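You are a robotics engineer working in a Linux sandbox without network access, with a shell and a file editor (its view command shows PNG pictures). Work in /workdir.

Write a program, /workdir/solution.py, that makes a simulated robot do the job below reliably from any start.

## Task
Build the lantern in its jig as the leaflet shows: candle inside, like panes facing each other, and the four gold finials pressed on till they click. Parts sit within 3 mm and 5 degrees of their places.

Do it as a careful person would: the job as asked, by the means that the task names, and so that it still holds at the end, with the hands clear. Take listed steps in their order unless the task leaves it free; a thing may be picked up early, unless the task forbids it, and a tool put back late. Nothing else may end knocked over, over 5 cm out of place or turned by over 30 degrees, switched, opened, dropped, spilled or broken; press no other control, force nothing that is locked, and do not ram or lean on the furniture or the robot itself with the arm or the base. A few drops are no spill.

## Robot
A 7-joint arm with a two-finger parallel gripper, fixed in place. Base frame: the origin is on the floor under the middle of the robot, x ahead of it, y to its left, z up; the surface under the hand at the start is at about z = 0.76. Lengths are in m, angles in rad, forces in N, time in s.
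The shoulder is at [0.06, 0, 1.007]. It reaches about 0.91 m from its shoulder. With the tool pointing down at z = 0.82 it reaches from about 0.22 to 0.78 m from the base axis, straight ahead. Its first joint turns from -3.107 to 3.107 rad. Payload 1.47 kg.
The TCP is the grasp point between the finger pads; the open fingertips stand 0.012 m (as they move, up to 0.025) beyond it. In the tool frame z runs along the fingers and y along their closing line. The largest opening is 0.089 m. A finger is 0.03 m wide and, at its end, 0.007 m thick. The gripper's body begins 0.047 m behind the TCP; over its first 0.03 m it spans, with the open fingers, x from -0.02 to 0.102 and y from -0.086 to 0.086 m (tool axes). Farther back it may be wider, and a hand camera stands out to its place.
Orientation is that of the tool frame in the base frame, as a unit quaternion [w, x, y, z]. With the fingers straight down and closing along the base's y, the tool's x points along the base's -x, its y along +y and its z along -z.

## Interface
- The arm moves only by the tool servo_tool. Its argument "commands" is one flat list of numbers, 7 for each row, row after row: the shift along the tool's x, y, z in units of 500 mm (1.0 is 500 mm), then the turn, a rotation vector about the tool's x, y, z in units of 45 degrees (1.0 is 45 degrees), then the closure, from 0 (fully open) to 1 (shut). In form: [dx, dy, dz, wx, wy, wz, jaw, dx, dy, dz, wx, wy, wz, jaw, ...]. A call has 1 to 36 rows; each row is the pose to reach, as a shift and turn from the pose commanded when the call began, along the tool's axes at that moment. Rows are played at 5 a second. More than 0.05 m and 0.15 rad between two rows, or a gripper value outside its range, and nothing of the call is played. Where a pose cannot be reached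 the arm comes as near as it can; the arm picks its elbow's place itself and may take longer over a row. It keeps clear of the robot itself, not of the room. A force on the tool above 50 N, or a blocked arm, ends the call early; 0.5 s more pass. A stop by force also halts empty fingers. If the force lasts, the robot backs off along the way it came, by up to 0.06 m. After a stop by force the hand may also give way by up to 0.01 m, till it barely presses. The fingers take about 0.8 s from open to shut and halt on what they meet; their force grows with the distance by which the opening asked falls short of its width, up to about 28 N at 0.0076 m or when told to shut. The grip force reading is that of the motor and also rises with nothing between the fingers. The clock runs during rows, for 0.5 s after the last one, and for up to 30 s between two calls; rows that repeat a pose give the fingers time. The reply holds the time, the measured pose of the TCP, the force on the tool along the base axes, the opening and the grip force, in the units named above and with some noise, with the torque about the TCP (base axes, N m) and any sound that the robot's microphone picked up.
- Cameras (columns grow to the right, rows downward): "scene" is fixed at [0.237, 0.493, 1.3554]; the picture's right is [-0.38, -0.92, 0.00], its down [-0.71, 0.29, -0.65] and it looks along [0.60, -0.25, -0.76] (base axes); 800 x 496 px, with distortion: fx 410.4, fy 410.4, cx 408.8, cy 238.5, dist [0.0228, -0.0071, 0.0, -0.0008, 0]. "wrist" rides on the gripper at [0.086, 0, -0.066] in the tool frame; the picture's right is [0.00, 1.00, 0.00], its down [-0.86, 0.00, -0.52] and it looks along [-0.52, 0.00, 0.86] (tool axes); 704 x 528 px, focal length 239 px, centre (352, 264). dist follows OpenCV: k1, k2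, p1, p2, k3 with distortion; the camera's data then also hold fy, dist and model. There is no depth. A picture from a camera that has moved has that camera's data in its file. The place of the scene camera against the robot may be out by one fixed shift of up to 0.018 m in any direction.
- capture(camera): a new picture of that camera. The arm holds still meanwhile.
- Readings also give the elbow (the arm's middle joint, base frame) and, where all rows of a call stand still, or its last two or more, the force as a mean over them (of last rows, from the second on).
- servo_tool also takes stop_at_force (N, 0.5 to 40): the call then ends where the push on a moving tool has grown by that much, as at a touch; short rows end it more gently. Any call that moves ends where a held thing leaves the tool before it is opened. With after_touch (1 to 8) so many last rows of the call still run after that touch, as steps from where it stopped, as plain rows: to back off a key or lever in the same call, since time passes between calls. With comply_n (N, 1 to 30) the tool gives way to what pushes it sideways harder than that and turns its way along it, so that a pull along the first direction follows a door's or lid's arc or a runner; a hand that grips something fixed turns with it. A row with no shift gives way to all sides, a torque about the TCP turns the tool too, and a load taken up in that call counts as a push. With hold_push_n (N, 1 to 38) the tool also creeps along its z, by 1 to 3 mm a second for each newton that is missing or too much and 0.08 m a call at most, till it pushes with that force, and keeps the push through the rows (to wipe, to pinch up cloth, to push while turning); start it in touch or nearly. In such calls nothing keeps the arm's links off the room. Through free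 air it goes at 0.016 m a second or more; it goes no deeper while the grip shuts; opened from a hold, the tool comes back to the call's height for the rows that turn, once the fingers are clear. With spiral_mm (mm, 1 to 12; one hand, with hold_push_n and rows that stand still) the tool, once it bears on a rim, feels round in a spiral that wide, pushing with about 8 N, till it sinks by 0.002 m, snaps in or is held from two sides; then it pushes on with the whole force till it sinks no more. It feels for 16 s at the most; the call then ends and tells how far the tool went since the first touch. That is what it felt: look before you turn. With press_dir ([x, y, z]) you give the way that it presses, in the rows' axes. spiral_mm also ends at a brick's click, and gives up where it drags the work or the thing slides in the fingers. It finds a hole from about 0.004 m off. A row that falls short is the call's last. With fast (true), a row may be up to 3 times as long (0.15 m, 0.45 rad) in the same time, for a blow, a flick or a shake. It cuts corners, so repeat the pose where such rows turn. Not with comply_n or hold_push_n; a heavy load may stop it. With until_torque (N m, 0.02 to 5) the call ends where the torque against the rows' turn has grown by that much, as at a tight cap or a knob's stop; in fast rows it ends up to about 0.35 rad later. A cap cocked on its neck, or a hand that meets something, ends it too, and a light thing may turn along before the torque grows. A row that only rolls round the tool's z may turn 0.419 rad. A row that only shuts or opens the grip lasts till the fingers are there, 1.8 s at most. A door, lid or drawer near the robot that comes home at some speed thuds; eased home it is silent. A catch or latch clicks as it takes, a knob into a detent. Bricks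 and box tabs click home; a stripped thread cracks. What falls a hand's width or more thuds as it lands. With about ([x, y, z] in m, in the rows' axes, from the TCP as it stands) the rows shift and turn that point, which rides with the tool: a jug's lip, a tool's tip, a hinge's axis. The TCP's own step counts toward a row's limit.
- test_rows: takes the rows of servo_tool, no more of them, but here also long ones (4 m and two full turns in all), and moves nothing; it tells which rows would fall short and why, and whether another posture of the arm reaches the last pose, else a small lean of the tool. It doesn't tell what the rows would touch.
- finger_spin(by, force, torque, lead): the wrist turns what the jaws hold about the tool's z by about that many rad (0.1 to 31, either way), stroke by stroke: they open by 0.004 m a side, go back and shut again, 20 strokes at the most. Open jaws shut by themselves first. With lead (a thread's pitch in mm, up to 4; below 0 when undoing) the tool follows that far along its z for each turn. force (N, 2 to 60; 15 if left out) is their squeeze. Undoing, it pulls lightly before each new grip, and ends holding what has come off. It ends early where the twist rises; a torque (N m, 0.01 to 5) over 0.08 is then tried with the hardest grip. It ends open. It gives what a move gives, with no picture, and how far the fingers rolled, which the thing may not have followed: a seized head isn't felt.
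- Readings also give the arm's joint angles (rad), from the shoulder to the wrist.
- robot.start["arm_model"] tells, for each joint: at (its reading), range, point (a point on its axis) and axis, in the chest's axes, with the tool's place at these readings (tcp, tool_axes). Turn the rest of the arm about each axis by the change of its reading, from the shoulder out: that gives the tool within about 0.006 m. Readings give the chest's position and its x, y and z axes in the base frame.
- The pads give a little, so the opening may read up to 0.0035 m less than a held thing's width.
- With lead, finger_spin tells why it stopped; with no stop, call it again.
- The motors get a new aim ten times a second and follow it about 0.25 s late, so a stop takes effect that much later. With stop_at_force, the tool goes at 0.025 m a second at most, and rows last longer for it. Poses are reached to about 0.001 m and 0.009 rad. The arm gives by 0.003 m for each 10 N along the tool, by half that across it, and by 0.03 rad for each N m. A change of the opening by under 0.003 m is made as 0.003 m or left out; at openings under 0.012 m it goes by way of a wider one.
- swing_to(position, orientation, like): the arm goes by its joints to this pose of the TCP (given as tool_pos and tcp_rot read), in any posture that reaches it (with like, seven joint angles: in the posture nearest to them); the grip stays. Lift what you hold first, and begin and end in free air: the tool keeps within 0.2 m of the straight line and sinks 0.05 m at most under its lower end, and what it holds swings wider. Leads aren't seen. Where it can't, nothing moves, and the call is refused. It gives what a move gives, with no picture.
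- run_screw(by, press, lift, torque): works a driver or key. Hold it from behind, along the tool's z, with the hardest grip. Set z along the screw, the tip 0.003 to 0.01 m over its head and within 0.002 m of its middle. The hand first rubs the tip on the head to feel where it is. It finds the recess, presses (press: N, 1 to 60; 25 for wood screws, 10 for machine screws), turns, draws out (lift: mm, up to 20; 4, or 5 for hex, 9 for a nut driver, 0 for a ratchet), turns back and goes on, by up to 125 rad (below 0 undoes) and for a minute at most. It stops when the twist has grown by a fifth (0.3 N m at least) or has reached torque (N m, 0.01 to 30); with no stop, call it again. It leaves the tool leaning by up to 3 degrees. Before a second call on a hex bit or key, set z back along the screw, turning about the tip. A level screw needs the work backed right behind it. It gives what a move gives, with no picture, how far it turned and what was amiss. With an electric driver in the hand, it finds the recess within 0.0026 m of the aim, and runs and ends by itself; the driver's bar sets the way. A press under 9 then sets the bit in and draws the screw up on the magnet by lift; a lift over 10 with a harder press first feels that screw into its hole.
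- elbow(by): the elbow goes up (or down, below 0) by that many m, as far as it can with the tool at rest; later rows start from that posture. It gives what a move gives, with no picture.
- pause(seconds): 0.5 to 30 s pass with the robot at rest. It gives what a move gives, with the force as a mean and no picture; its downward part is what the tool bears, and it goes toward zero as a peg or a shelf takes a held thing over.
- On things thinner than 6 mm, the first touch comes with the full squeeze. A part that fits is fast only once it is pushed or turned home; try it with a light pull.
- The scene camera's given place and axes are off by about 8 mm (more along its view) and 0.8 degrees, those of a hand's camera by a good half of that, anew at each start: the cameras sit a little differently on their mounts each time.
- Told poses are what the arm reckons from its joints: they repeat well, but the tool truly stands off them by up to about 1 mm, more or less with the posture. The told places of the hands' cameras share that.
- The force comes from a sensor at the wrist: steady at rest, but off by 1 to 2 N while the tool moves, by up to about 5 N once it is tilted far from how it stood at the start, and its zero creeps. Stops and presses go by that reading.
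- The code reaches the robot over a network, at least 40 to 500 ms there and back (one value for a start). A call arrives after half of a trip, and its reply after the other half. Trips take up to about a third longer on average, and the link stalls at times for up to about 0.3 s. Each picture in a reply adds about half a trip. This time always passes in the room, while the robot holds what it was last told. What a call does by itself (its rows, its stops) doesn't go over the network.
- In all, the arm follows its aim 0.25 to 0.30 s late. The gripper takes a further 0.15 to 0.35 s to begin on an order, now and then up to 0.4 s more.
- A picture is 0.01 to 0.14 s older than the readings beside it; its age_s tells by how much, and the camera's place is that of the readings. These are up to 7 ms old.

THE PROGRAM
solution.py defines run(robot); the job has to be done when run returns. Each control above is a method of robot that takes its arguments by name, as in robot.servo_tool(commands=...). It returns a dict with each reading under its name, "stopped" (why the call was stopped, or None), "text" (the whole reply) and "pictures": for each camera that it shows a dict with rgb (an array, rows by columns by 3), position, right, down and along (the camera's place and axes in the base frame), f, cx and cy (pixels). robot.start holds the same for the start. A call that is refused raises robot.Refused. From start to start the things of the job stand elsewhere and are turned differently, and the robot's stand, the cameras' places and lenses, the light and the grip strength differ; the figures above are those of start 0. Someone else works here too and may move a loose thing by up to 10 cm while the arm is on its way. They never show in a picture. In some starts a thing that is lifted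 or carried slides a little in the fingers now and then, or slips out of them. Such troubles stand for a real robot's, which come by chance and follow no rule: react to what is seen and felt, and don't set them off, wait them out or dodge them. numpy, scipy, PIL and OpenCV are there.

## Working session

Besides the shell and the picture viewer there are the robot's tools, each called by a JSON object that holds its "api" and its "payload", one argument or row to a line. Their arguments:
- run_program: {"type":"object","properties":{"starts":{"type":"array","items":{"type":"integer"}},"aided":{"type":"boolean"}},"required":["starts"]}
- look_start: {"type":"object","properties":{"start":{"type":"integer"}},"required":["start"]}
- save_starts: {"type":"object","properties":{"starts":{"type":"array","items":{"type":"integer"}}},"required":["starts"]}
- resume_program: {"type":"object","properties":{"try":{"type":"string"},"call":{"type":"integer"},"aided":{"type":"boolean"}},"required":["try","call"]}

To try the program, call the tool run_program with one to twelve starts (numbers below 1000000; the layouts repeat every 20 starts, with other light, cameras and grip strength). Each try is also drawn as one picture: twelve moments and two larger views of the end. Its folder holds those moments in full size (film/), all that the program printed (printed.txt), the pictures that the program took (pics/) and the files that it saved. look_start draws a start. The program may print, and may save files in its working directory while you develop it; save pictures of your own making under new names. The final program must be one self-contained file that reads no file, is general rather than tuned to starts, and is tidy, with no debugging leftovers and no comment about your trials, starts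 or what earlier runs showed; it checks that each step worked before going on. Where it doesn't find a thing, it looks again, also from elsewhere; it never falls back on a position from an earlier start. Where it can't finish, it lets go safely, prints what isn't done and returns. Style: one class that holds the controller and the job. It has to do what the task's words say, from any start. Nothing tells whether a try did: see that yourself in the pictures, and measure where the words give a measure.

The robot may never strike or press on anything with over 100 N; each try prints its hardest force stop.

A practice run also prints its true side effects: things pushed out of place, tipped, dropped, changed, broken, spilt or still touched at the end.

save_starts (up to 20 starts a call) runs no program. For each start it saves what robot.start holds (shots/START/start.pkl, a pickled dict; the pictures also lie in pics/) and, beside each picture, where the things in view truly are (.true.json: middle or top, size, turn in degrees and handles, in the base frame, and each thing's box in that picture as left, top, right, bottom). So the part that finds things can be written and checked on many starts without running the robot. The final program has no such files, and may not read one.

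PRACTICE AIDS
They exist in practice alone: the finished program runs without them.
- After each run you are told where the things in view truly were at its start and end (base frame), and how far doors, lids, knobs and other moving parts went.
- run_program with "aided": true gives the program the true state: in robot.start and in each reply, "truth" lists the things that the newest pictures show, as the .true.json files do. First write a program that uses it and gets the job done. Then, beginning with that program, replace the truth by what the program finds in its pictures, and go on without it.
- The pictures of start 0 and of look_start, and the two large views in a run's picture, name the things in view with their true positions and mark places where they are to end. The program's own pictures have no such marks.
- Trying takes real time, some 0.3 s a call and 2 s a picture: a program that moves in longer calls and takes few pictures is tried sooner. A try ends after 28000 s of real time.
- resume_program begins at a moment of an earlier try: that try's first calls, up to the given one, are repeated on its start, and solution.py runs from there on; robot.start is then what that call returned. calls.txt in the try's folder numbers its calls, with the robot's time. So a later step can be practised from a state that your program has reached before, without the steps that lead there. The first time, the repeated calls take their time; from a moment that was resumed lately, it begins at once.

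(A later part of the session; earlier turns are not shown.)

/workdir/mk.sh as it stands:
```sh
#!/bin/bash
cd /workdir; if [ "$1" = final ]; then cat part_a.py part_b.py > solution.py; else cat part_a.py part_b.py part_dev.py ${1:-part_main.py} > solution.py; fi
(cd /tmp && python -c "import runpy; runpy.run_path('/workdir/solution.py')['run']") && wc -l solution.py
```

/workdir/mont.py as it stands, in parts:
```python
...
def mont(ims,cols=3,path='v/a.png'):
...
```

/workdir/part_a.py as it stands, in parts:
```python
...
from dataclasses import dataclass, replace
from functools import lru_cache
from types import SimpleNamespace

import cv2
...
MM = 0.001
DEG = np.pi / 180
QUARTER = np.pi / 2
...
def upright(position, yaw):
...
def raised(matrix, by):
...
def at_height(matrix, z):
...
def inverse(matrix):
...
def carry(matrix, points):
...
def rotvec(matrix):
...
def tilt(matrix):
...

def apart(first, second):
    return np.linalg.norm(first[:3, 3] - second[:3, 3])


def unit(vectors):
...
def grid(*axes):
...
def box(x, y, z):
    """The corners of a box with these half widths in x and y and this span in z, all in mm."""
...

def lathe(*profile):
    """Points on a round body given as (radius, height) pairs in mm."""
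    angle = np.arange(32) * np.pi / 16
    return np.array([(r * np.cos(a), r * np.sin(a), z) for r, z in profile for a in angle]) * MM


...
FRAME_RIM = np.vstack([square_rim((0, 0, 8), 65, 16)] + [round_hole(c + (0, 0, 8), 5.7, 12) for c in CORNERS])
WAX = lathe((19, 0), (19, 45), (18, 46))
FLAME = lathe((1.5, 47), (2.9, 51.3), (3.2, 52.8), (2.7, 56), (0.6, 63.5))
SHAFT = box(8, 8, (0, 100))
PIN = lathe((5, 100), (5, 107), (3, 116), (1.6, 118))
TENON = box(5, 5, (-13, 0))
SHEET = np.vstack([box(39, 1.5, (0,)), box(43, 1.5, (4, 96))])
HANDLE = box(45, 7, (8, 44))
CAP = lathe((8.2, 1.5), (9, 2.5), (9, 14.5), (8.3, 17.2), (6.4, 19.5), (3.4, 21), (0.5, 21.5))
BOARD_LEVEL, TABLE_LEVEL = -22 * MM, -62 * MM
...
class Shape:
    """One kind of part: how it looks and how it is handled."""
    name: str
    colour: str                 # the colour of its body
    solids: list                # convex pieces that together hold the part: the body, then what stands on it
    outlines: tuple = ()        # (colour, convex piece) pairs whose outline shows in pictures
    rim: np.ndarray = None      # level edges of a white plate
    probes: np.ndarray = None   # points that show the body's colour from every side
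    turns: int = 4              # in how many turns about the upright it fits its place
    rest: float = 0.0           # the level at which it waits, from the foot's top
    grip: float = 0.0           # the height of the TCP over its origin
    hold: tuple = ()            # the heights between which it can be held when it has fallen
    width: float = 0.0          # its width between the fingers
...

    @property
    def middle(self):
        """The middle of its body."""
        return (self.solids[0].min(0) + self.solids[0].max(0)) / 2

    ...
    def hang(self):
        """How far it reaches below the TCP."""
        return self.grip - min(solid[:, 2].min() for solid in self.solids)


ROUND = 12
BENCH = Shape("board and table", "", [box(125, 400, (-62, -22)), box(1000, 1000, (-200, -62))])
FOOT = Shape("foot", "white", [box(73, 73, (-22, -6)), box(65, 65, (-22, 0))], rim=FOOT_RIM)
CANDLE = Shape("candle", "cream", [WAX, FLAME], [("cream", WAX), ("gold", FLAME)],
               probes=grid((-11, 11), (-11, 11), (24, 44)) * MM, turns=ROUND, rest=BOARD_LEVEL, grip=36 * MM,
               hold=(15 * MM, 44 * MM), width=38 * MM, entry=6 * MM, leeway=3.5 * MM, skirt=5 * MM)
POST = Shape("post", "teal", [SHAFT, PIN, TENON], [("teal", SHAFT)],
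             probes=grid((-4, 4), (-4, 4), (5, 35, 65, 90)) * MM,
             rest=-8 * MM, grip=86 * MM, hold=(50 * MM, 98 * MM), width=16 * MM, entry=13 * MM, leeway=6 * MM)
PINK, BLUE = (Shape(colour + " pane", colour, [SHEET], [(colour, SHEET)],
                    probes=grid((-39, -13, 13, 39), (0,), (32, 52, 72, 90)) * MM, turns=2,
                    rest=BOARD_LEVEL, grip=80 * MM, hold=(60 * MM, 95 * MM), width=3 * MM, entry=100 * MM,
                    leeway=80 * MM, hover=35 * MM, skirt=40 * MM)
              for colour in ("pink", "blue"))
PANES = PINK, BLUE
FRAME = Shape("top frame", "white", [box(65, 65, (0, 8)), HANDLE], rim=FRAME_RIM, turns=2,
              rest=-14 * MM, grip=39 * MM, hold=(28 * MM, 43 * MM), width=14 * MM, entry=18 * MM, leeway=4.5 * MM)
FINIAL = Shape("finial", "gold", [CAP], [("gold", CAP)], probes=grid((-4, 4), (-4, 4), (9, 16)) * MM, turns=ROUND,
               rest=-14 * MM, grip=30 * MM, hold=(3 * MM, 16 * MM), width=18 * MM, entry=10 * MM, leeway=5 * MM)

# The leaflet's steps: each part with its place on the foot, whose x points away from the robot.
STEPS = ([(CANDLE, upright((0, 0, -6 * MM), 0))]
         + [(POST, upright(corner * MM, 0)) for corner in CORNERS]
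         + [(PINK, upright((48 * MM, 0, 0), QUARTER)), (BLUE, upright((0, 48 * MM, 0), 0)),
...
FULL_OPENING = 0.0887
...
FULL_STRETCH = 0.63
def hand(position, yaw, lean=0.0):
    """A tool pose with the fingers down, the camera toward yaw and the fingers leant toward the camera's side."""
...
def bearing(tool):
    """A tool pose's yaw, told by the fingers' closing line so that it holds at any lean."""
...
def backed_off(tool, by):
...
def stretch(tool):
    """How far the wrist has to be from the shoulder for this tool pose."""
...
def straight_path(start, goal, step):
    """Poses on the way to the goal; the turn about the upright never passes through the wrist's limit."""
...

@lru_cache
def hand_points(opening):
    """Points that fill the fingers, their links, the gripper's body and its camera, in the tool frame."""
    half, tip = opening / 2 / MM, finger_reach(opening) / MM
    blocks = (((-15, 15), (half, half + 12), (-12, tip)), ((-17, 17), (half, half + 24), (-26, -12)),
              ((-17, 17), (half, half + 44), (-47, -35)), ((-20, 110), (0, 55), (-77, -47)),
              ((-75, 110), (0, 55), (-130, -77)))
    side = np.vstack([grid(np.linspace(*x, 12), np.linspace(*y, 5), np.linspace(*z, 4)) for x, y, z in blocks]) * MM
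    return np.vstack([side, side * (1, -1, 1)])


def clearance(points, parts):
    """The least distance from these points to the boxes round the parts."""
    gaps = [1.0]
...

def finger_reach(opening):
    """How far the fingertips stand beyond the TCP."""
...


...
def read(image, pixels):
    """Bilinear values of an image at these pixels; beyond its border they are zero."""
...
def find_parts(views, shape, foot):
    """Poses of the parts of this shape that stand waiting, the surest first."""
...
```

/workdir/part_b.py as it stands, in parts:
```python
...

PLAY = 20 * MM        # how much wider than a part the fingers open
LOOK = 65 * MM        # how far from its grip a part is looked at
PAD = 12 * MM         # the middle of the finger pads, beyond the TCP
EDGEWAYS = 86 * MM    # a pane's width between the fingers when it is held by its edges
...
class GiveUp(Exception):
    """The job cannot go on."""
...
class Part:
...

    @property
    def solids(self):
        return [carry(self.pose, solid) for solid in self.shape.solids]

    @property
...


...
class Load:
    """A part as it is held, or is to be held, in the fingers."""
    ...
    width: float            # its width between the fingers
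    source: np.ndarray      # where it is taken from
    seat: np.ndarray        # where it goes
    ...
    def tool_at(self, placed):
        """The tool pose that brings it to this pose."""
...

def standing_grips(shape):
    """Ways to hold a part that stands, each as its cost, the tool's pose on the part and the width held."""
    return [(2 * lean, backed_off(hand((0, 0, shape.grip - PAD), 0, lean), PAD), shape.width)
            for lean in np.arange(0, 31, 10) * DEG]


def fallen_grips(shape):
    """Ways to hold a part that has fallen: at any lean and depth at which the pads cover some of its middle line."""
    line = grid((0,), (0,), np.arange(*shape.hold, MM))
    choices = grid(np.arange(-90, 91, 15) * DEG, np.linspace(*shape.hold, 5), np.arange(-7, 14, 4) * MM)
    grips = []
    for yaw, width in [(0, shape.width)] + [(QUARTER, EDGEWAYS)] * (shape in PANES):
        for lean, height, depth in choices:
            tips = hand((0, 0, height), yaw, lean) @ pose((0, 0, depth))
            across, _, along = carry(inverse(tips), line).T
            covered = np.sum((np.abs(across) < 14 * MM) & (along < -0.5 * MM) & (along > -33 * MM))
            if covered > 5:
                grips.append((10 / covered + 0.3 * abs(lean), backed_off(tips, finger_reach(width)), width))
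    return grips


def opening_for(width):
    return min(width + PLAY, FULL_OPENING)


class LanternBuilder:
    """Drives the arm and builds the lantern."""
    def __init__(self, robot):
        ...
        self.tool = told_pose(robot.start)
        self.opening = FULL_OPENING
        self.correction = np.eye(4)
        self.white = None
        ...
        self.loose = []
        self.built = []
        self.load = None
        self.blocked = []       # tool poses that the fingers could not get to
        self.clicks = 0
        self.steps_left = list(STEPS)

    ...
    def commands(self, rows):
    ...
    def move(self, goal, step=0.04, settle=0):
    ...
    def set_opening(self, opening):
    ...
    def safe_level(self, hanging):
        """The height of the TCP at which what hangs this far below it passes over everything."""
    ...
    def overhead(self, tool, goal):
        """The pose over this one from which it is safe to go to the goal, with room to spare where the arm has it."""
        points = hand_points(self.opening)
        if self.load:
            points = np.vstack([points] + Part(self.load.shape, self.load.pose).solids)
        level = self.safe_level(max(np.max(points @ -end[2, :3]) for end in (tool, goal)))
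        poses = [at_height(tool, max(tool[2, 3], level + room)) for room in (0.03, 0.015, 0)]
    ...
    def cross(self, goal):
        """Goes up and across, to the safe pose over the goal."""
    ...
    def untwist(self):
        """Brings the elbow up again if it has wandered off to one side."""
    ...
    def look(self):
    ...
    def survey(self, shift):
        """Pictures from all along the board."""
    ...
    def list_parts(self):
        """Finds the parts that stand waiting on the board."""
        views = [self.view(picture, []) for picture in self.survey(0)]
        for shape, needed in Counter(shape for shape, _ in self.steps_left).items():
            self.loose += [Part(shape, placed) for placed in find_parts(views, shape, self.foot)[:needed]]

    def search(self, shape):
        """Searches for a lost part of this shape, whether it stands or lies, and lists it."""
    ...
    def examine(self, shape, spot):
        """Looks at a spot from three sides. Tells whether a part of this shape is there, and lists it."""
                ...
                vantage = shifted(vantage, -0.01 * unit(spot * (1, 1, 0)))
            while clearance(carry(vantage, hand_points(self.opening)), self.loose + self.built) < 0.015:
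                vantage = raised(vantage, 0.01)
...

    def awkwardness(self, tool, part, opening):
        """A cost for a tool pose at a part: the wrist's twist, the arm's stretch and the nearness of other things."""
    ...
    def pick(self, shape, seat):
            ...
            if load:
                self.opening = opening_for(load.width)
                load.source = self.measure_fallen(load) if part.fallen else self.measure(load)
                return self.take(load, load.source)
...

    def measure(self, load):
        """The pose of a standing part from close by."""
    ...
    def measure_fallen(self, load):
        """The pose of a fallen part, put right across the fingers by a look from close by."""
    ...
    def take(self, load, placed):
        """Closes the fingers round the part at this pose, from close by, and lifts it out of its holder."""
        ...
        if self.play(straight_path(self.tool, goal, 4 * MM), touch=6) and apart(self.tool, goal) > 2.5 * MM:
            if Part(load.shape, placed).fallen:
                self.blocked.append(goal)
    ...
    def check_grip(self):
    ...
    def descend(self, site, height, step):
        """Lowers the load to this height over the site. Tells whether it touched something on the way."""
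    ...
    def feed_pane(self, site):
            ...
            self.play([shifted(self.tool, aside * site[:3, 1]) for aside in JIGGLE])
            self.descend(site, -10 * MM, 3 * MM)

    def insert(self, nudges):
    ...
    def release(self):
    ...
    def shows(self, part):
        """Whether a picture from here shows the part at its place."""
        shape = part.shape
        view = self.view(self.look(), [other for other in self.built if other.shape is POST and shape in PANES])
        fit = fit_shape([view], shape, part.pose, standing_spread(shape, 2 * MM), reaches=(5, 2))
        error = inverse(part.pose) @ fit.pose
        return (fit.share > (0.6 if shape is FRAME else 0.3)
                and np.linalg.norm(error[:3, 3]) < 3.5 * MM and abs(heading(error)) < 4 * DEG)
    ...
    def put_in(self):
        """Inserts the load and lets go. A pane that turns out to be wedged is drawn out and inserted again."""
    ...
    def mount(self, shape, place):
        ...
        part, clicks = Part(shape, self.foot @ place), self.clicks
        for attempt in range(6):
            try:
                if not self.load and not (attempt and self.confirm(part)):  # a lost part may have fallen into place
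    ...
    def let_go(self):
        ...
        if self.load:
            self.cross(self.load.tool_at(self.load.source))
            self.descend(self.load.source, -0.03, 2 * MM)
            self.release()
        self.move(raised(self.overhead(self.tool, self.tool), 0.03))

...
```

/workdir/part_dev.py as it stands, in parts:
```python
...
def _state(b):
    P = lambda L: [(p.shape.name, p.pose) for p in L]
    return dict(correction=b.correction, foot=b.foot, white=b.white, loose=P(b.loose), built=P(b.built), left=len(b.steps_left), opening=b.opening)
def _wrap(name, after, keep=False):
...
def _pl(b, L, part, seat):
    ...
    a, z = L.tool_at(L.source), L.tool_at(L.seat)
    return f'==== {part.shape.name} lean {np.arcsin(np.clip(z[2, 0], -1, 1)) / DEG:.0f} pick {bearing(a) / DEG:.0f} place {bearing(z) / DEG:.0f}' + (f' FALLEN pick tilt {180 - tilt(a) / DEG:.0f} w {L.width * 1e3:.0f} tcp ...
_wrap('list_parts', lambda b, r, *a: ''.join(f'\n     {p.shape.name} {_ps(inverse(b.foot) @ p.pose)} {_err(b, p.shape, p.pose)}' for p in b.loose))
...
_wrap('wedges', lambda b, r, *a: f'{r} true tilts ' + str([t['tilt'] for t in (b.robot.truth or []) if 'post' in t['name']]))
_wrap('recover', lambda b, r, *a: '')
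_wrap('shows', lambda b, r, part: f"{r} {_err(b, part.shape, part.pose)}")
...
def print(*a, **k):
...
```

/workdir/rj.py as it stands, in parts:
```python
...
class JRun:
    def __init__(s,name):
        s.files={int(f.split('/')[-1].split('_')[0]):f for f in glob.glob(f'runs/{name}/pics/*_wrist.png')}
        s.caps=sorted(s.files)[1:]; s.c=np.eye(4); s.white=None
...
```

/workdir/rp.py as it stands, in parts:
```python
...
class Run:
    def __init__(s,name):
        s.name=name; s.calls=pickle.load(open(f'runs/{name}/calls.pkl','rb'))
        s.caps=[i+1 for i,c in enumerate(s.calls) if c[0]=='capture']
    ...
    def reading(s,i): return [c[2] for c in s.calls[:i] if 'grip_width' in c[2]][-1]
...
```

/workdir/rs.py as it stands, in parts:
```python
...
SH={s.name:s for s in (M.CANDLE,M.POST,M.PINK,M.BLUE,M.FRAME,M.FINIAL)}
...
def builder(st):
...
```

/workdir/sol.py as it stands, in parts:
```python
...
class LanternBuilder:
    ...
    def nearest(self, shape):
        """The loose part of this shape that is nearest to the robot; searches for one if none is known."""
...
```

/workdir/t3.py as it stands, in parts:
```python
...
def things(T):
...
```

```bash
cd /workdir && python - <<'E'
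def sub(s,a,b,n=1):
    assert s.count(a)==n,(s.count(a),a); return s.replace(a,b)
def between(s,a,b,new):
    i=s.index(a); j=s.index(b,i); return s[:i]+new+s[j:]
A=open('part_a.py').read(); B=open('part_b.py').read()

A=sub(A,"from functools import lru_cache\n","from functools import lru_cache\nfrom itertools import product\n")
A=sub(A,'''def apart(first, second):''','''def askew(matrix):
    return tilt(matrix) > 1 * DEG


def apart(first, second):''')
A=sub(A,'''def lathe(*profile):''','''def box_round(points):
    return grid(*zip(points.min(0), points.max(0)))


def clearance(firsts, seconds):
    """The least gap between any of the first boxes and any of the second, along the axis that parts them best."""
    first, second = np.broadcast_arrays(np.asarray(firsts)[:, None], np.asarray(seconds))
    edges = np.concatenate([corners[:, :, (4, 2, 1)] - corners[:, :, :1] for corners in (first, second)], 2)
    crossed = np.cross(edges[:, :, (0, 0, 0, 1, 1, 1, 2, 2, 2)], edges[:, :, (3, 4, 5) * 3])
    axes = unit(np.concatenate([edges, crossed], 2)).swapaxes(2, 3)
    between = (first - second).mean(2, keepdims=True)
    return (np.abs(between @ axes).sum(2) - np.abs(edges @ axes).sum(2) / 2).max(2).min()


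def lathe(*profile):''')
A=sub(A,'''WAX = lathe(''','''PANE_RIM = np.array([(x * MM, side * 1.5 * MM, 96 * MM, 0, side, 0) for x in range(-33, 34, 6) for side in (-1, 1)])
WAX = lathe(''')
A=sub(A,'''    rim: np.ndarray = None      # level edges of a white plate
''','''    rim: np.ndarray = None      # the edges of a bright, level top
''')
A=sub(A,'''    grip: float = 0.0  ''','''    holder: np.ndarray = None   # a box round what it waits in
    grip: float = 0.0  ''')
A=between(A,'CANDLE = Shape(',"# The leaflet's steps",'''CANDLE = Shape("candle", "cream", [WAX, FLAME], [("cream", WAX), ("gold", FLAME)],
               probes=grid((-11, 11), (-11, 11), (24, 44)) * MM, turns=ROUND, rest=BOARD_LEVEL, grip=36 * MM,
               hold=(2 * MM, 44 * MM), width=38 * MM, entry=6 * MM, leeway=3.5 * MM, skirt=5 * MM)
POST = Shape("post", "teal", [SHAFT, PIN, TENON], [("teal", SHAFT)],
             probes=grid((-4, 4), (-4, 4), (5, 35, 65, 90)) * MM, rest=-8 * MM, holder=box(18, 18, (-14, 0)),
             grip=86 * MM, hold=(2 * MM, 98 * MM), width=16 * MM, entry=13 * MM, leeway=6 * MM)
PINK, BLUE = (Shape(colour + " pane", colour, [SHEET], [(colour, SHEET)],
                    probes=grid((-39, -13, 13, 39), (0,), (32, 52, 72, 90)) * MM, turns=2, rest=BOARD_LEVEL,
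                    holder=box(36, 10, (0, 24)), grip=80 * MM, hold=(5 * MM, 95 * MM), width=3 * MM, entry=100 * MM,
                    leeway=80 * MM, hover=35 * MM, skirt=40 * MM)
              for colour in ("pink", "blue"))
PANES = PINK, BLUE
FRAME = Shape("top frame", "white", [box(65, 65, (0, 8)), HANDLE], rim=FRAME_RIM, turns=2, rest=-14 * MM,
              holder=box(36, 55, (-8, 0)), grip=39 * MM, hold=(28 * MM, 43 * MM), width=14 * MM, entry=18 * MM,
              leeway=4.5 * MM)
FINIAL = Shape("finial", "gold", [CAP], [("gold", CAP)], probes=grid((-4, 4), (-4, 4), (9, 16)) * MM, turns=ROUND,
               rest=-14 * MM, holder=box(5, 5, (-8, 10)), grip=30 * MM, hold=(3 * MM, 16 * MM), width=18 * MM,
               entry=10 * MM, leeway=5 * MM)

''')
A=sub(A,'''    @property
    def middle(self):''','''    @cached_property
    def boxes(self):
        return np.array([box_round(solid) for solid in self.solids])

    @cached_property
    def ways(self):
        """The turns in which it fits its place."""
        return [upright((0, 0, 0), 2 * np.pi * k / self.turns) for k in range(self.turns)]

    @property
    def middle(self):''')
A=sub(A,"from functools import lru_cache","from functools import cached_property, lru_cache")
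A=sub(A,"return (self.solids[0].min(0) + self.solids[0].max(0)) / 2","return self.boxes[0].mean(0)")
A=sub(A,"return self.grip - min(solid[:, 2].min() for solid in self.solids)","return self.grip - self.boxes[..., 2].min()")
A=between(A,'@lru_cache\ndef hand_points','def finger_reach','''@lru_cache
def hand_boxes(opening, shut):
    """Boxes round the fingers as they go from one opening to the other, then round the body and the wrist."""
    inner, half, tip = shut / 2 / MM, opening / 2 / MM, finger_reach(shut) / MM
    fingers = [((-wide, wide), (side * inner, side * (half + thick)), span) for wide, thick, span in (
        (15, 8, (tip - 12, tip)), (15, 13, (tip - 36, tip - 12)), (17, 24, (tip - 52, tip - 36)),
        (17, 44, (-77, tip - 52))) for side in (-1, 1)]
    body = [((-20, 110), (-55, 55), (-77, -47)), ((-75, 110), (-55, 55), (-130, -77)),
            ((-50, 50), (-50, 50), (-280, -130))]
    return np.array([grid(*spans) for spans in fingers + body]) * MM


''')

B=sub(B,'''PLAY = 20 * MM        # how much wider than a part the fingers open
''','''PLAY = 20 * MM        # how much wider than a standing part the fingers open
''')
B=sub(B,'''    @property
    def fallen(self):
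        return tilt(self.pose) > 1 * DEG
''','''    @property
    def boxes(self):
        return carry(self.pose, self.shape.boxes)
''')
B=between(B,'''    source: np.ndarray      # where''','''
    @property
    def pose''','''    opening: float          # how far the fingers open for it
    source: np.ndarray = None
    seat: np.ndarray = None
    short: float = 0.0      # how far above its seat it is let go, because the fingers cannot follow
    slide: float = 0.0      # how far it has slid down in the fingers
''')
B=between(B,'def standing_grips','class LanternBuilder','''def standing_grips(shape):
    """Ways to hold a part that stands, each with its cost."""
    tools = {lean: backed_off(hand((0, 0, shape.grip - PAD), 0, lean), PAD) for lean in np.arange(0, 31, 10) * DEG}
    return [(2 * lean, Load(shape, inverse(tool), shape.width, shape.width + PLAY)) for lean, tool in tools.items()]


@lru_cache
def fallen_grips(shape):
    """Ways to hold a fallen part, each with its cost: at any lean and depth at which the pads cover enough of it."""
    lines = [(0, 0, shape.width)]
    if shape in PANES:
        lines += [(-33 * MM, 0, shape.width), (33 * MM, 0, shape.width), (0, QUARTER, EDGEWAYS)]
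    choices = grid(np.arange(-180, 180, 15) * DEG, np.linspace(*shape.hold, 7), np.arange(-7, 14, 4) * MM)
    grips = []
    for (aside, yaw, width), (lean, height, depth) in product(lines, choices):
        tips = hand((aside, 0, height), yaw, lean) @ pose((0, 0, depth))
        across, _, along = carry(inverse(tips), grid((aside,), (0,), np.arange(*shape.hold, MM))).T
        covered = np.sum((np.abs(across) < 14 * MM) & (along < -0.5 * MM) & (along > -33 * MM))
        if covered > 5:
            gripped, opening = inverse(backed_off(tips, finger_reach(width))), min(width + PLAY / 2, FULL_OPENING)
            grips.append((10 / covered + 0.3 * abs(lean) + 10 * abs(aside), Load(shape, gripped, width, opening)))
    return grips


''')
B=sub(B,'''        self.built = []
''','''        self.built = []
        self.holders = []       # boxes round the racks and pins on the board
''')
B=sub(B,'''        points = hand_points(self.opening)
        if self.load:
            points = np.vstack([points] + Part(self.load.shape, self.load.pose).solids)
''','''        points = hand_boxes(self.opening, self.opening)
        if self.load:
            points = np.vstack([points, Part(self.load.shape, self.load.pose).boxes])
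''')
B=sub(B,'''        """Finds the parts that stand waiting on the board."""
        views = [self.view(picture, []) for picture in self.survey(0)]
        for shape, needed in Counter(shape for shape, _ in self.steps_left).items():
            self.loose += [Part(shape, placed) for placed in find_parts(views, shape, self.foot)[:needed]]
''','''        """Finds the parts that stand waiting on the board, and so their holders; the posts share one rack."""
        views = [self.view(picture, []) for picture in self.survey(0)]
        for shape, needed in Counter(shape for shape, _ in self.steps_left).items():
            found = find_parts(views, shape, self.foot)[:needed]
            self.loose += [Part(shape, placed) for placed in found]
            if found and shape.holder is not None:
                holders = [carry(inverse(self.foot) @ placed, shape.holder) for placed in found]
                self.holders += list(carry(self.foot, [box_round(np.vstack(holders))] if shape is POST else holders))
''')
B=sub(B,'''clearance(carry(vantage, hand_points(self.opening)), self.loose + self.built) < 0.015''','''clearance(carry(vantage, hand_boxes(self.opening, self.opening)), self.obstacles()) < 0.015''')
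B=between(B,'    def awkwardness(','    def measure(self, load)','''    def obstacles(self):
        """Boxes round all that stands on the board."""
        parts = self.loose + self.built + [Part(FOOT, self.foot)]
        return np.array([corners for part in parts for corners in part.boxes] + self.holders)

    def awkwardness(self, load, placed, obstacles):
        """A cost for holding a load at this pose: the wrist's twist, the arm's stretch and the nearness of things."""
        tool, part = load.tool_at(placed), Part(load.shape, placed)
        yaw = bearing(tool)
        if abs(yaw) > 2.5 or abs(yaw - np.arctan2(tool[1, 3], tool[0, 3])) > 2.7 or tool[2, 2] > 0.05:
            return np.inf
        if any(apart(tool, other) < 0.015 and abs(np.sin(yaw - bearing(other))) < 0.3 for other in self.blocked):
            return np.inf
        swept, opened = (carry(tool, hand_boxes(load.opening, shut)) for shut in (load.width, load.opening))
        margins = np.vstack([swept[:-3] + (0, 0, 1.5 * MM), swept[-3:] - (0, 0, 20 * MM)])
        if clearance(margins, Part(BENCH, self.foot).boxes) < 0.1 * MM or clearance(opened, part.boxes) < 1 * MM:
            return np.inf
        gap = clearance(swept, obstacles)
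        if gap < 1 * MM:
            return np.inf
        reach = max(stretch(tool), stretch(at_height(tool, self.safe_level(load.shape.hang))))
        undercut = swept[..., 2].min() < part.boxes[0, :, 2].min()
        return (0.1 * abs(yaw) + 1 + tool[2, 2] + undercut + 200 * max(reach - FULL_STRETCH, 0)
                + 3 * np.exp(-gap / 0.005))

    def turns_with_room(self, load, placed, obstacles, short=0.0):
        """The turns of a part at this pose in which the hand can hold it so far short of there, with their costs."""
        ways = [placed @ way for way in load.shape.ways]
        rated = [(self.awkwardness(load, raised(way, short), obstacles) + 20 * short, way, short) for way in ways]
        return [option for option in rated if option[0] < np.inf]

    def in_reach(self, tools, hanging):
        """Whether the arm can go from here down to each of these tool poses in turn."""
        stops = [self.tool]
        for tool in tools:
            above = at_height(tool, max(tool[2, 3], self.safe_level(hanging)))
            stops += [above, backed_off(tool, LOOK), tool, above]
        rows = [row for leg in zip(stops, stops[1:]) for row in straight_path(*leg, 1)[::-6][::-1]]
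        try:
            return "short" not in self.robot.test_rows(commands=self.commands(rows))["text"]
        except self.robot.Refused:
            return False

    def plan(self, part, seat):
        """Chooses how to hold a part, and how to count its own and its seat's turn. None if there is no way."""
        shape, obstacles, fallen = part.shape, self.obstacles(), askew(part.pose)
        shorts = (0, 30 * MM, 60 * MM) if fallen and shape in PANES and not askew(seat) else (0,)
        plans = []
        for cost, grip in (fallen_grips if fallen else standing_grips)(shape):
            sources = self.turns_with_room(grip, part.pose, obstacles)
            seats = [end for short in shorts if sources for end in self.turns_with_room(grip, seat, obstacles, short)]
            plans += [(cost + taking + placing, replace(grip, source=source, seat=way, short=short))
                      for (taking, source, _), (placing, way, short) in product(sources, seats)]
        verdicts = {}

        def reached(*tools):
            key = tuple(np.round([tool[:3, :3] for tool in tools], 2).ravel())
            if key not in verdicts:
                verdicts[key] = self.in_reach(tools, shape.hang)
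            return verdicts[key]

        for _, load in sorted(plans, key=lambda plan: plan[0]):
            first, last = load.tool_at(load.source), load.tool_at(raised(load.seat, load.short))
            if not fallen or (reached(first) and reached(last) and reached(first, last)):
                return load
        return None

    def free_places(self, shape):
        """Poses in which a part can lie on the board: for each way that it may point, the one with the most room."""
        lying, obstacles = pose(turn=(QUARTER, 0, 0)) @ pose(-shape.middle), self.obstacles()
        level = BOARD_LEVEL + np.ptp(shape.solids[0][:, 1]) / 2
        spots = grid(np.arange(-85, 86, 17) * MM, np.arange(-300, 301, 15) * MM, (level,))
        places = []
        for yaw in np.arange(0, 360, 45) * DEG:
            poses = [self.foot @ upright(spot, yaw) @ lying for spot in spots]
            rooms = [clearance(Part(shape, placed).boxes, obstacles) for placed in poses]
            places.append((max(rooms), poses[np.argmax(rooms)]))
        return [placed for room, placed in sorted(places, key=lambda place: -place[0]) if room > 8 * MM]

    def route(self, part, seat):
        """A way to take a part to its seat or, if it lies badly, to a place on the board from which there is one."""
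        shape, load = part.shape, self.plan(part, seat)
        if load or not askew(part.pose):
            return load
        for place in self.free_places(shape):
            load = self.plan(part, place)
            if load and self.plan(Part(shape, place), seat):
                return load
        return self.plan(Part(shape, part.pose @ shape.upended), seat) if shape in PANES else None

    # ------------------------------------------------------------------------------------------ picking

    def pick(self, shape, seat):
        """Takes a loose part of this shape for the seat: a fallen one if it can, or else the nearest."""
        self.untwist()
        if sum(part.shape is shape for part in self.loose) < sum(other is shape for other, _ in self.steps_left):
            self.search(shape)
            self.untwist()
        parts = [part for part in self.loose if part.shape is shape]
        for part in sorted(parts, key=lambda part: (not askew(part.pose), np.linalg.norm(part.pose[:2, 3]))):
            self.loose.remove(part)
            load = self.route(part, seat)
            if load:
                self.opening = load.opening
                load.source = self.measure_fallen(load) if askew(part.pose) else self.measure(load)
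                return self.take(load, load.source)
            self.loose.append(part)
        raise GiveUp(f"the {shape.name} cannot be taken as it lies" if parts else f"no {shape.name} is to be found")

''')
B=sub(B,"if Part(load.shape, placed).fallen:","if askew(placed):")
B=sub(B,"            self.descend(site, -10 * MM, 3 * MM)\n","            self.descend(site, self.load.short or -10 * MM, 3 * MM)\n")
B=sub(B,'''        self.load = None
        self.set_opening(self.reading["grip_width"] + 0.75 * PLAY)
        self.move(raised(self.tool, LOOK), settle=2)
''','''        self.set_opening(self.load.opening)
        self.load = None
        self.move(raised(self.tool, LOOK), settle=2)

    def set_down(self, placed):
        """Lowers the load by touch to this pose on the board and lets go."""
        self.cross(self.load.tool_at(placed))
        self.check_grip()
        self.descend(placed, -0.03, 2 * MM)
        self.release()
''')
B=sub(B,'''        """Whether a picture from here shows the part at its place."""
        shape = part.shape
        view = self.view(self.look(), [other for other in self.built if other.shape is POST and shape in PANES])
''','''        """Whether a picture from here shows the part at its place; of a pane, its top between the posts."""
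        shape, hiding = part.shape, []
        if shape in PANES:
            shape, hiding = replace(shape, outlines=(), rim=PANE_RIM), [one for one in self.built if one.shape is POST]
        view = self.view(self.look(), hiding)
''')
B=sub(B,"fit.share > (0.6 if shape is FRAME else 0.3)","fit.share > (0.3 if shape.rim is None else 0.6)")
B=sub(B,"            self.opening = opening_for(load.width)\n","            self.opening = load.opening\n")
B=sub(B,'''        for attempt in range(6):
''','''        for attempt in range(8):
''')
B=sub(B,'''                if self.load:
                    part = self.put_in()
''','''                if self.load and askew(self.load.seat):     # it has to be laid down and taken anew
                    spot = carry(self.load.seat, shape.middle)
                    self.set_down(self.load.seat)
                    self.examine(shape, spot)
                    continue
                if self.load:
                    part = self.put_in()
''')
B=sub(B,'''            self.cross(self.load.tool_at(self.load.source))
            self.descend(self.load.source, -0.03, 2 * MM)
            self.release()
''','''            self.set_down(self.load.source)
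''')
B=sub(B,'''        self.opening = FULL_OPENING
        for shift in (0, 0.08):''','''        self.opening = FULL_OPENING
        for shift in (0, 0.08):''')
open('part_a.py','w').write(A); open('part_b.py','w').write(B)
D=open('part_dev.py').read()
D=D.replace("if part.fallen else ''","+ f' short {L.short * 1e3:.0f}' + (' STAGE' if askew(seat) else '') if askew(part.pose) else ''").replace("opening=b.opening)","opening=b.opening, holders=b.holders)")
D=D.replace("_wrap('recover'","_wrap('set_down', lambda b, r, *a: '')\n_wrap('recover'")
open('part_dev.py','w').write(D)
E
grep -n "fallen\b" part_b.py | head -20; ./mk.sh; awk 'length>120' part_a.py part_b.py; python - <<'E'
import pickle
c=pickle.load(open('/workdir/runs/023_start83/calls.pkl','rb'))
T=[x for x in c if x[0]=='test_rows']
for t in T[:3]+T[-2:]: print(t[2]['text'][:500])
E
```

```text
74:    """Ways to hold a fallen part, each with its cost: at any lean and depth at which the pads cover enough of it."""
263:        fit = fit_fallen(views, shape, spot)
316:        shape, obstacles, fallen = part.shape, self.obstacles(), askew(part.pose)
317:        shorts = (0, 30 * MM, 60 * MM) if fallen and shape in PANES and not askew(seat) else (0,)
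319:        for cost, grip in (fallen_grips if fallen else standing_grips)(shape):
334:            if not fallen or (reached(first) and reached(last) and reached(first, last)):
364:        """Takes a loose part of this shape for the seat: a fallen one if it can, or else the nearest."""
375:                load.source = self.measure_fallen(load) if askew(part.pose) else self.measure(load)
396:    def measure_fallen(self, load):
397:        """The pose of a fallen part, put right across the fingers by a look from close by."""
599:                if not self.load and not (attempt and self.confirm(part)):  # a lost part may have fallen into place
1425 solution.py
would fall short: row 4, 5, 10, 11 (row 4: joint 4 at its end (1 is at the shoulder); short by 0.065 m and 0.0 rad; another posture of the arm reaches the last pose)
would fall short: row 10, 11 (row 10: joint 2, 7 at its end (1 is at the shoulder); short by 0.009 m and 0.838 rad; another posture of the arm reaches the last pose)
would fall short: row 10, 11 (row 10: joint 2, 7 at its end (1 is at the shoulder); short by 0.009 m and 0.838 rad; another posture of the arm reaches the last pose)
would fall short: row 4, 5, 10, 11 (row 4: joint 4 at its end (1 is at the shoulder); short by 0.08 m and 0.0 rad; another posture of the arm reaches the last pose)
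would fall short: row 10, 11 (row 10: joint 2, 7 at its end (1 is at the shoulder); short by 0.011 m and 1.082 rad; another posture of the arm reaches the last pose)
```

```bash
cd /workdir && cat > ik.py <<'E'
import pickle,numpy as np
from scipy.spatial.transform import Rotation as R
S=pickle.load(open('shots/0/start.pkl','rb')); AM=S['arm_model']
E
python -c "
from ik import *
print(AM)" | cut -c1-1500
```

```text
{'at': [0.68853, 0.02548, 0.01798, 1.73887, -0.00035, 1.37654, -2.43473], 'range': [[-3.05433, 3.05433], [-2.02458, 2.05949], [-3.05433, 3.05433], [-0.05236, 3.15905], [-3.05433, 3.05433], [-1.65806, 3.10669], [-3.05433, 3.05433]], 'point': [[0.06, 0.0, 0.0], [0.06, 0.0, 0.0], [0.0658, 0.0047, 0.2929], [0.1057, 0.0388, 0.2916], [0.3727, 0.2667, 0.3018], [0.3727, 0.2667, 0.3018], [0.4305, 0.3161, 0.2048]], 'axis': [[0.0, 0.0, 1.0], [-0.6355, 0.7721, 0.0], [0.0196, 0.0162, 0.9997], [-0.6492, 0.7606, 0.0005], [0.7464, 0.6371, -0.1923], [-0.6492, 0.7606, 0.0], [0.0005, 0.0005, -1.0]], 'slides': [False, False, False, False, False, False, False], 'tcp': [0.4306, 0.3161, 0.055], 'tool_axes': [[-1.0, 0.0003, -0.0005], [0.0003, 1.0, 0.0005], [0.0005, 0.0005, -1.0]]}
```

```bash
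cd /workdir && cat >> ik.py <<'E'
q0=np.array(AM['at']); LIM=np.array(AM['range']); PT=np.array(AM['point'])+(0,0,1.007); AX=np.array(AM['axis']); AX/=np.linalg.norm(AX,axis=1)[:,None]
T0=np.eye(4); T0[:3,:3]=np.array(AM['tool_axes']).T; T0[:3,3]=np.array(AM['tcp'])+(0,0,1.007)
K=[np.array([[0,-a[2],a[1]],[a[2],0,-a[0]],[-a[1],a[0],0]]) for a in AX]
def fk(q):
    T=np.eye(4); ax=[]; pt=[]
    for k in range(7):
        ax.append(T[:3,:3]@AX[k]); pt.append(T[:3,:3]@PT[k]+T[:3,3]); d=q[k]-q0[k]
        E=np.eye(4); E[:3,:3]=np.eye(3)+np.sin(d)*K[k]+(1-np.cos(d))*K[k]@K[k]; E[:3,3]=PT[k]-E[:3,:3]@PT[k]; T=T@E
    T=T@T0; ax=np.array(ax); return T,np.vstack([np.cross(ax,T[:3,3]-np.array(pt)).T,.3*ax.T])
def step(q,G,n=25):
    for _ in range(n):
        T,J=fk(q); e=np.r_[G[:3,3]-T[:3,3],.3*R.from_matrix(G[:3,:3]@T[:3,:3].T).as_rotvec()]
        if np.linalg.norm(e)<1.5e-3: return q,True
        for _ in range(2):
            dq=J.T@np.linalg.solve(J@J.T+2e-4*np.eye(6),e); J=J*~(((q+dq)<LIM[:,0]+.05)|((q+dq)>LIM[:,1]-.05))
        q=np.clip(q+dq*min(1,.3/max(abs(dq).max(),1e-9)),LIM[:,0]+.05,LIM[:,1]-.05)
    return q,False
class Fake:
    start=dict(tool_pos=[0,0,0],tcp_rot=[1,0,0,0]); n=0
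    class Refused(Exception): pass
    def bind(s,b,M): s.b=b; s.M=M; b.robot=s; b.tool=M.HOME; s.q,ok=step(np.array([0,-.2,0,1.9,0,1.4,0.]),M.HOME,200); assert ok
    def test_rows(s,commands):
        s.n+=1; M=s.M; q=s.q; prev=s.b.tool; rows=np.reshape(commands,(-1,7)); assert len(rows)<=36
        for r in rows:
            G=s.b.tool@M.pose(r[:3]*.5,r[3:6]*np.pi/4); rv=M.rotvec(M.inverse(prev)@G); n=int(max(M.apart(prev,G)/.08,np.linalg.norm(rv)/.3))+1
            for u in np.arange(1,n+1)/n:
                P=prev@M.pose(turn=u*rv); P[:3,3]=prev[:3,3]*(1-u)+u*G[:3,3]; q,ok=step(q,P)
                if not ok: return dict(text='short')
            prev=G
        return dict(text='ok')
E
cat > t43.py <<'E'
from rs import *
from ik import Fake
import glob
def holders(b):
    H=[box(55.5,53,(-22,-8))+(.0025,.33,0),box(55,36,(-22,-14))+(.045,.175,0)]+[box(10,36,(-22,2))+(x*MM,y*MM,0) for x in(20,80) for y in (-175,-295)]+[box(5,5,(-22,-4))+(-.05,y*MM,0) for y in (-140,-202,-264,-326)]
    return list(carry(b.foot,np.array(H)))
def desc(L):
    if not L: return 'NONE'
    a,z=L.tool_at(L.source),L.tool_at(L.seat)
    return f"pick yaw {M.bearing(a)/DEG:.0f} tilt {180-tilt(a)/DEG:.0f} place yaw {M.bearing(z)/DEG:.0f} tilt {180-tilt(z)/DEG:.0f} w {L.width*1e3:.0f} tcp {inverse(L.gripped)[:3,3]*1e3} short {L.short*1e3:.0f}"
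if __name__=='__main__':
  for d in sorted(sum((glob.glob(f'runs/{p}*') for p in sys.argv[2:]),[])):
    last=None
    for what,n,st,a in pickle.load(open(d+'/states.pkl','rb')):
        if what!='plan': continue
        part=M.Part(SH[a[0][0]],a[0][1])
        if M.askew(part.pose)!=(sys.argv[1]=='f'): continue
        c=carry(part.pose,part.shape.middle)
        if last is not None and np.linalg.norm(c-last)<.003: continue
        last=c
        b=builder(st); b.holders=holders(b); f=Fake(); f.bind(b,M); t=time.time(); L=b.route(part,a[1])
        s=f'{d[5:]} {n} {part.shape.name} {carry(inverse(b.foot),c)*1e3} tilt {tilt(part.pose)/DEG:.0f}: {desc(L)}'
        if L and M.askew(L.seat): s+=f'\n      STAGE {carry(inverse(b.foot)@L.seat,part.shape.middle)*1e3} -> {desc(b.plan(M.Part(part.shape,L.seat),a[1]))}'
        elif L and L.source[:3,2]@part.pose[:3,2]<0: s+=' UPENDED'
        print(s,f'[{f.n} tests {time.time()-t:.0f}s]',flush=True)
E
python t43.py s 021_start66 021_start70 | cut -c1-150 | head -30; python t43.py f 020 023
```

```text
021_start66 40 candle [-74.69 174.87   1.  ] tilt 0: pick yaw -0 tilt 0 place yaw -0 tilt 0 w 38 tcp [ 0.  0. 36.] short 0 [0 tests 0s]
021_start66 61 post [-34.83 294.75  42.  ] tilt 0: pick yaw 90 tilt 0 place yaw -0 tilt 0 w 16 tcp [ 0.  0. 86.] short 0 [0 tests 0s]
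021_start66 85 post [-34.88 365.14  42.  ] tilt 0: pick yaw -0 tilt 0 place yaw -0 tilt 0 w 16 tcp [ 0.  0. 86.] short 0 [0 tests 0s]
021_start66 107 post [ 40.26 295.    42.  ] tilt 0: pick yaw -90 tilt 0 place yaw -0 tilt 0 w 16 tcp [ 0.  0. 86.] short 0 [0 tests 0s]
021_start66 129 post [ 40.24 365.16  42.  ] tilt 0: pick yaw 0 tilt 10 place yaw -0 tilt 10 w 16 tcp [-2.08  0.   85.82] short 0 [0 tests 0s]
021_start66 153 pink pane [  20.68 -295.48   26.  ] tilt 0: pick yaw -90 tilt 0 place yaw 90 tilt 0 w 3 tcp [ 0.  0. 80.] short 0 [0 tests 0s]
021_start66 184 blue pane [  20.46 -175.47   26.  ] tilt 0: pick yaw -90 tilt 0 place yaw -0 tilt 0 w 3 tcp [ 0.  0. 80.] short 0 [0 tests 0s]
021_start66 212 blue pane [  80.49 -295.53   26.  ] tilt 0: pick yaw -90 tilt 10 place yaw -0 tilt 10 w 3 tcp [-2.08  0.   79.82] short 0 [0 tests 0s]
021_start66 242 pink pane [  80.48 -175.65   26.  ] tilt 0: pick yaw -90 tilt 0 place yaw 90 tilt 0 w 3 tcp [ 0.  0. 80.] short 0 [0 tests 0s]
021_start66 273 top frame [ 45.34 174.49 -10.  ] tilt 0: pick yaw 90 tilt 0 place yaw 90 tilt 0 w 14 tcp [ 0.  0. 39.] short 0 [0 tests 0s]
021_start66 294 finial [ -49.81 -140.69   -2.5 ] tilt 0: pick yaw -0 tilt 0 place yaw -0 tilt 0 w 18 tcp [ 0.  0. 30.] short 0 [0 tests 0s]
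021_start66 325 finial [ -49.87 -202.99   -2.5 ] tilt 0: pick yaw 90 tilt 0 place yaw -0 tilt 0 w 18 tcp [ 0.  0. 30.] short 0 [0 tests 0s]
021_start66 355 finial [ -49.89 -264.74   -2.5 ] tilt 0: pick yaw 90 tilt 0 place yaw -0 tilt 0 w 18 tcp [ 0.  0. 30.] short 0 [0 tests 0s]
021_start66 387 finial [ -49.86 -326.78   -2.5 ] tilt 0: pick yaw 90 tilt 0 place yaw -0 tilt 0 w 18 tcp [ 0.  0. 30.] short 0 [0 tests 0s]
021_start70 40 candle [-74.64 175.29   1.  ] tilt 0: pick yaw 0 tilt 0 place yaw 0 tilt 0 w 38 tcp [ 0.  0. 36.] short 0 [0 tests 0s]
021_start70 61 post [-34.7  295.34  42.  ] tilt 0: pick yaw 90 tilt 0 place yaw 0 tilt 0 w 16 tcp [ 0.  0. 86.] short 0 [0 tests 0s]
021_start70 83 post [-34.51 365.22  42.  ] tilt 0: pick yaw 0 tilt 20 place yaw 0 tilt 20 w 16 tcp [-4.1   0.   85.28] short 0 [0 tests 0s]
021_start70 107 post [ 40.4  295.15  42.  ] tilt 0: pick yaw 90 tilt 20 place yaw 0 tilt 20 w 16 tcp [-4.1   0.   85.28] short 0 [0 tests 0s]
021_start70 131 post [ 40.57 365.12  42.  ] tilt 0: pick yaw -1 tilt 30 place yaw 0 tilt 30 w 16 tcp [-6.    0.   84.39] short 0 [0 tests 0s]
021_start70 153 pink pane [  20.53 -294.8    26.  ] tilt 0: pick yaw -90 tilt 0 place yaw -90 tilt 0 w 3 tcp [ 0.  0. 80.] short 0 [0 tests 0s]
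021_start70 181 blue pane [  20.43 -174.56   26.  ] tilt 0: pick yaw -90 tilt 0 place yaw 0 tilt 0 w 3 tcp [ 0.  0. 80.] short 0 [0 tests 0s]
021_start70 209 blue pane [  80.21 -294.57   26.  ] tilt 0: pick yaw 90 tilt 0 place yaw 0 tilt 0 w 3 tcp [ 0.  0. 80.] short 0 [0 tests 0s]
021_start70 237 pink pane [  80.36 -174.6    26.  ] tilt 0: pick yaw -90 tilt 0 place yaw -90 tilt 0 w 3 tcp [ 0.  0. 80.] short 0 [0 tests 0s]
021_start70 269 top frame [ 45.36 175.26 -10.  ] tilt 0: pick yaw 90 tilt 0 place yaw -90 tilt 0 w 14 tcp [ 0.  0. 39.] short 0 [0 tests 0s]
021_start70 290 finial [ -49.73 -139.84   -2.5 ] tilt 0: pick yaw 0 tilt 0 place yaw 0 tilt 0 w 18 tcp [ 0.  0. 30.] short 0 [0 tests 0s]
021_start70 324 finial [ -49.85 -202.1    -2.5 ] tilt 0: pick yaw 0 tilt 0 place yaw 0 tilt 0 w 18 tcp [ 0.  0. 30.] short 0 [0 tests 0s]
021_start70 357 finial [ -49.92 -263.79   -2.5 ] tilt 0: pick yaw 0 tilt 0 place yaw 0 tilt 0 w 18 tcp [ 0.  0. 30.] short 0 [0 tests 0s]
021_start70 389 finial [ -49.84 -325.99   -2.5 ] tilt 0: pick yaw 0 tilt 0 place yaw 0 tilt 0 w 18 tcp [ 0.  0. 30.] short 0 [0 tests 0s]
020_start64 627 post [-0.62 43.9   9.38] tilt 91: pick yaw -108 tilt 1 place yaw 0 tilt 90 w 16 tcp [-24.32   0.    98.  ] short 0 [3 tests 1s]
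020_start64 939 pink pane [ 75.93 -92.56  -6.73] tilt 89: NONE [1 tests 3s]
020_start64 1068 blue pane [  17.3  -310.57    4.03] tilt 89: pick yaw -65 tilt 1 place yaw 90 tilt 90 w 86 tcp [ -0.   -11.87  95.  ] short 60 [3 tests 1s]
020_start64 1145 blue pane [  30.44 -380.09  -19.28] tilt 90: pick yaw 15 tilt 0 place yaw -90 tilt 90 w 86 tcp [ 0.   11.87 80.  ] short 60 [3 tests 1s]
020_start64 1304 pink pane [ 75.93 -92.56  -6.73] tilt 89: NONE [1 tests 3s]
020_start64 1450 top frame [ 10.55 125.59  -5.01] tilt 9: pick yaw 13 tilt 9 place yaw -90 tilt 0 w 14 tcp [ 0.    0.   52.84] short 0 [3 tests 1s]
020_start64 1542 finial [ -1.43 -91.61 -13.47] tilt 91: NONE [0 tests 8s]
020_start64 1652 finial [-21.9  -23.07 115.54] tilt 179: NONE [0 tests 21s]
020_start64 1652 finial [ -1.43 -91.61 -13.47] tilt 91: NONE [0 tests 7s]
020_start65 90 candle [  31.06 -117.57   -2.08] tilt 95: NONE [0 tests 7s]
020_start65 276 pink pane [ 22.75 -46.01  48.23] tilt 4: pick yaw -55 tilt 4 place yaw -0 tilt 0 w 86 tcp [-0.    0.   87.87] short 60 [3 tests 1s]
020_start65 384 blue pane [ 11.89 -70.67  24.52] tilt 15: pick yaw 2 tilt 21 place yaw -0 tilt 15 w 3 tcp [-5.3   0.   99.77] short 0 [3 tests 1s]
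023_start78 160 post [-33.08 153.88 -13.28] tilt 91: NONE [0 tests 4s]
023_start79 319 pink pane [  65.66 -120.02   -3.63] tilt 70: NONE [0 tests 3s]
023_start79 427 blue pane [  31.88 -300.86    4.09] tilt 90: pick yaw 0 tilt 45 place yaw -90 tilt 45 w 86 tcp [ 0.   11.22 91.22] short 60 [3 tests 1s]
023_start79 498 pink pane [  65.66 -120.02   -3.63] tilt 70: pick yaw -86 tilt 25 place yaw -0 tilt 45 w 86 tcp [ -0.   -11.22  91.22] short 60 [7 tests 1s]
023_start80 302 blue pane [   0.93 -121.75   -2.39] tilt 69: NONE [0 tests 4s]
023_start80 483 finial [  -5.2  -241.67  -12.22] tilt 98: NONE [0 tests 6s]
023_start81 255 pink pane [ 34.79 -33.04  46.71] tilt 16: pick yaw -30 tilt 16 place yaw -0 tilt 0 w 86 tcp [-0.    0.   91.87] short 60 [3 tests 2s]
023_start81 391 pink pane [ 180.88 -141.54  -59.61] tilt 90: pick yaw 3 tilt 0 place yaw 90 tilt 0 w 86 tcp [ -0.   -11.87  80.  ] short 0
      STAGE [-85.  150.  -20.5] -> pick yaw 90 tilt 0 place yaw -0 tilt 90 w 86 tcp [ -0.   -11.87  95.  ] short 60 [15 tests 5s]
023_start82 167 post [-76.09 248.67 -13.02] tilt 90: pick yaw -47 tilt 45 place yaw 90 tilt 45 w 16 tcp [22.86  0.   88.86] short 0 [6 tests 1s]
023_start82 318 pink pane [160.07 120.83 -37.66] tilt 62: NONE [12 tests 4s]
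023_start83 276 post [-91.62 147.75 -13.84] tilt 90: pick yaw 3 tilt 30 place yaw -90 tilt 60 w 16 tcp [24.53  0.   96.16] short 0 [4 tests 0s]
023_start84 185 post [179.55 -34.52 -54.26] tilt 90: pick yaw 115 tilt 0 place yaw -45 tilt 0 w 16 tcp [24.32  0.   82.  ] short 0
      STAGE [-85. 150. -14.] -> pick yaw 135 tilt 30 place yaw 0 tilt 60 w 16 tcp [-24.53   0.    80.16] short 0 [70 tests 8s]
023_start84 308 pink pane [   0.96 -276.26    0.67] tilt 101: NONE [10 tests 5s]
023_start85 160 post [-102.34  -47.13  -13.52] tilt 90: pick yaw -105 tilt 15 place yaw -90 tilt 75 w 16 tcp [-23.49   0.    88.3 ] short 0 [4 tests 1s]
023_start85 325 blue pane [-0.94 20.22 48.27] tilt 5: pick yaw -18 tilt 5 place yaw -0 tilt 0 w 3 tcp [  0.     0.   100.47] short 0 [3 tests 1s]
```

```bash
cd /workdir && cat > t44.py <<'E'
from rs import *
import glob
ims=[]
for name,n in (('020_start64',939),('020_start64',1542),('020_start65',90),('023_start78',160),('023_start79',319),('023_start80',302),('023_start80',483),('023_start82',318),('023_start84',308)):
    calls=pickle.load(open(f'runs/{name}/calls.pkl','rb')); caps=[i+1 for i,c in enumerate(calls) if c[0]=='capture']
    files=dict(zip(caps,sorted(glob.glob(f'runs/{name}/pics/*_wrist.png'),key=lambda f:int(f.split('/')[-1].split('_')[0]))[1:]))
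    i=[c for c in caps if c<=n][-2]; im=cv2.imread(files[i])[40:400,110:600,::-1].copy(); cv2.putText(im,f'{name[9:]} {n}',(5,25),0,.8,(255,0,0),2); ims.append(im)
mont(ims,3)
E
python t44.py
```

```text
(no output)
```

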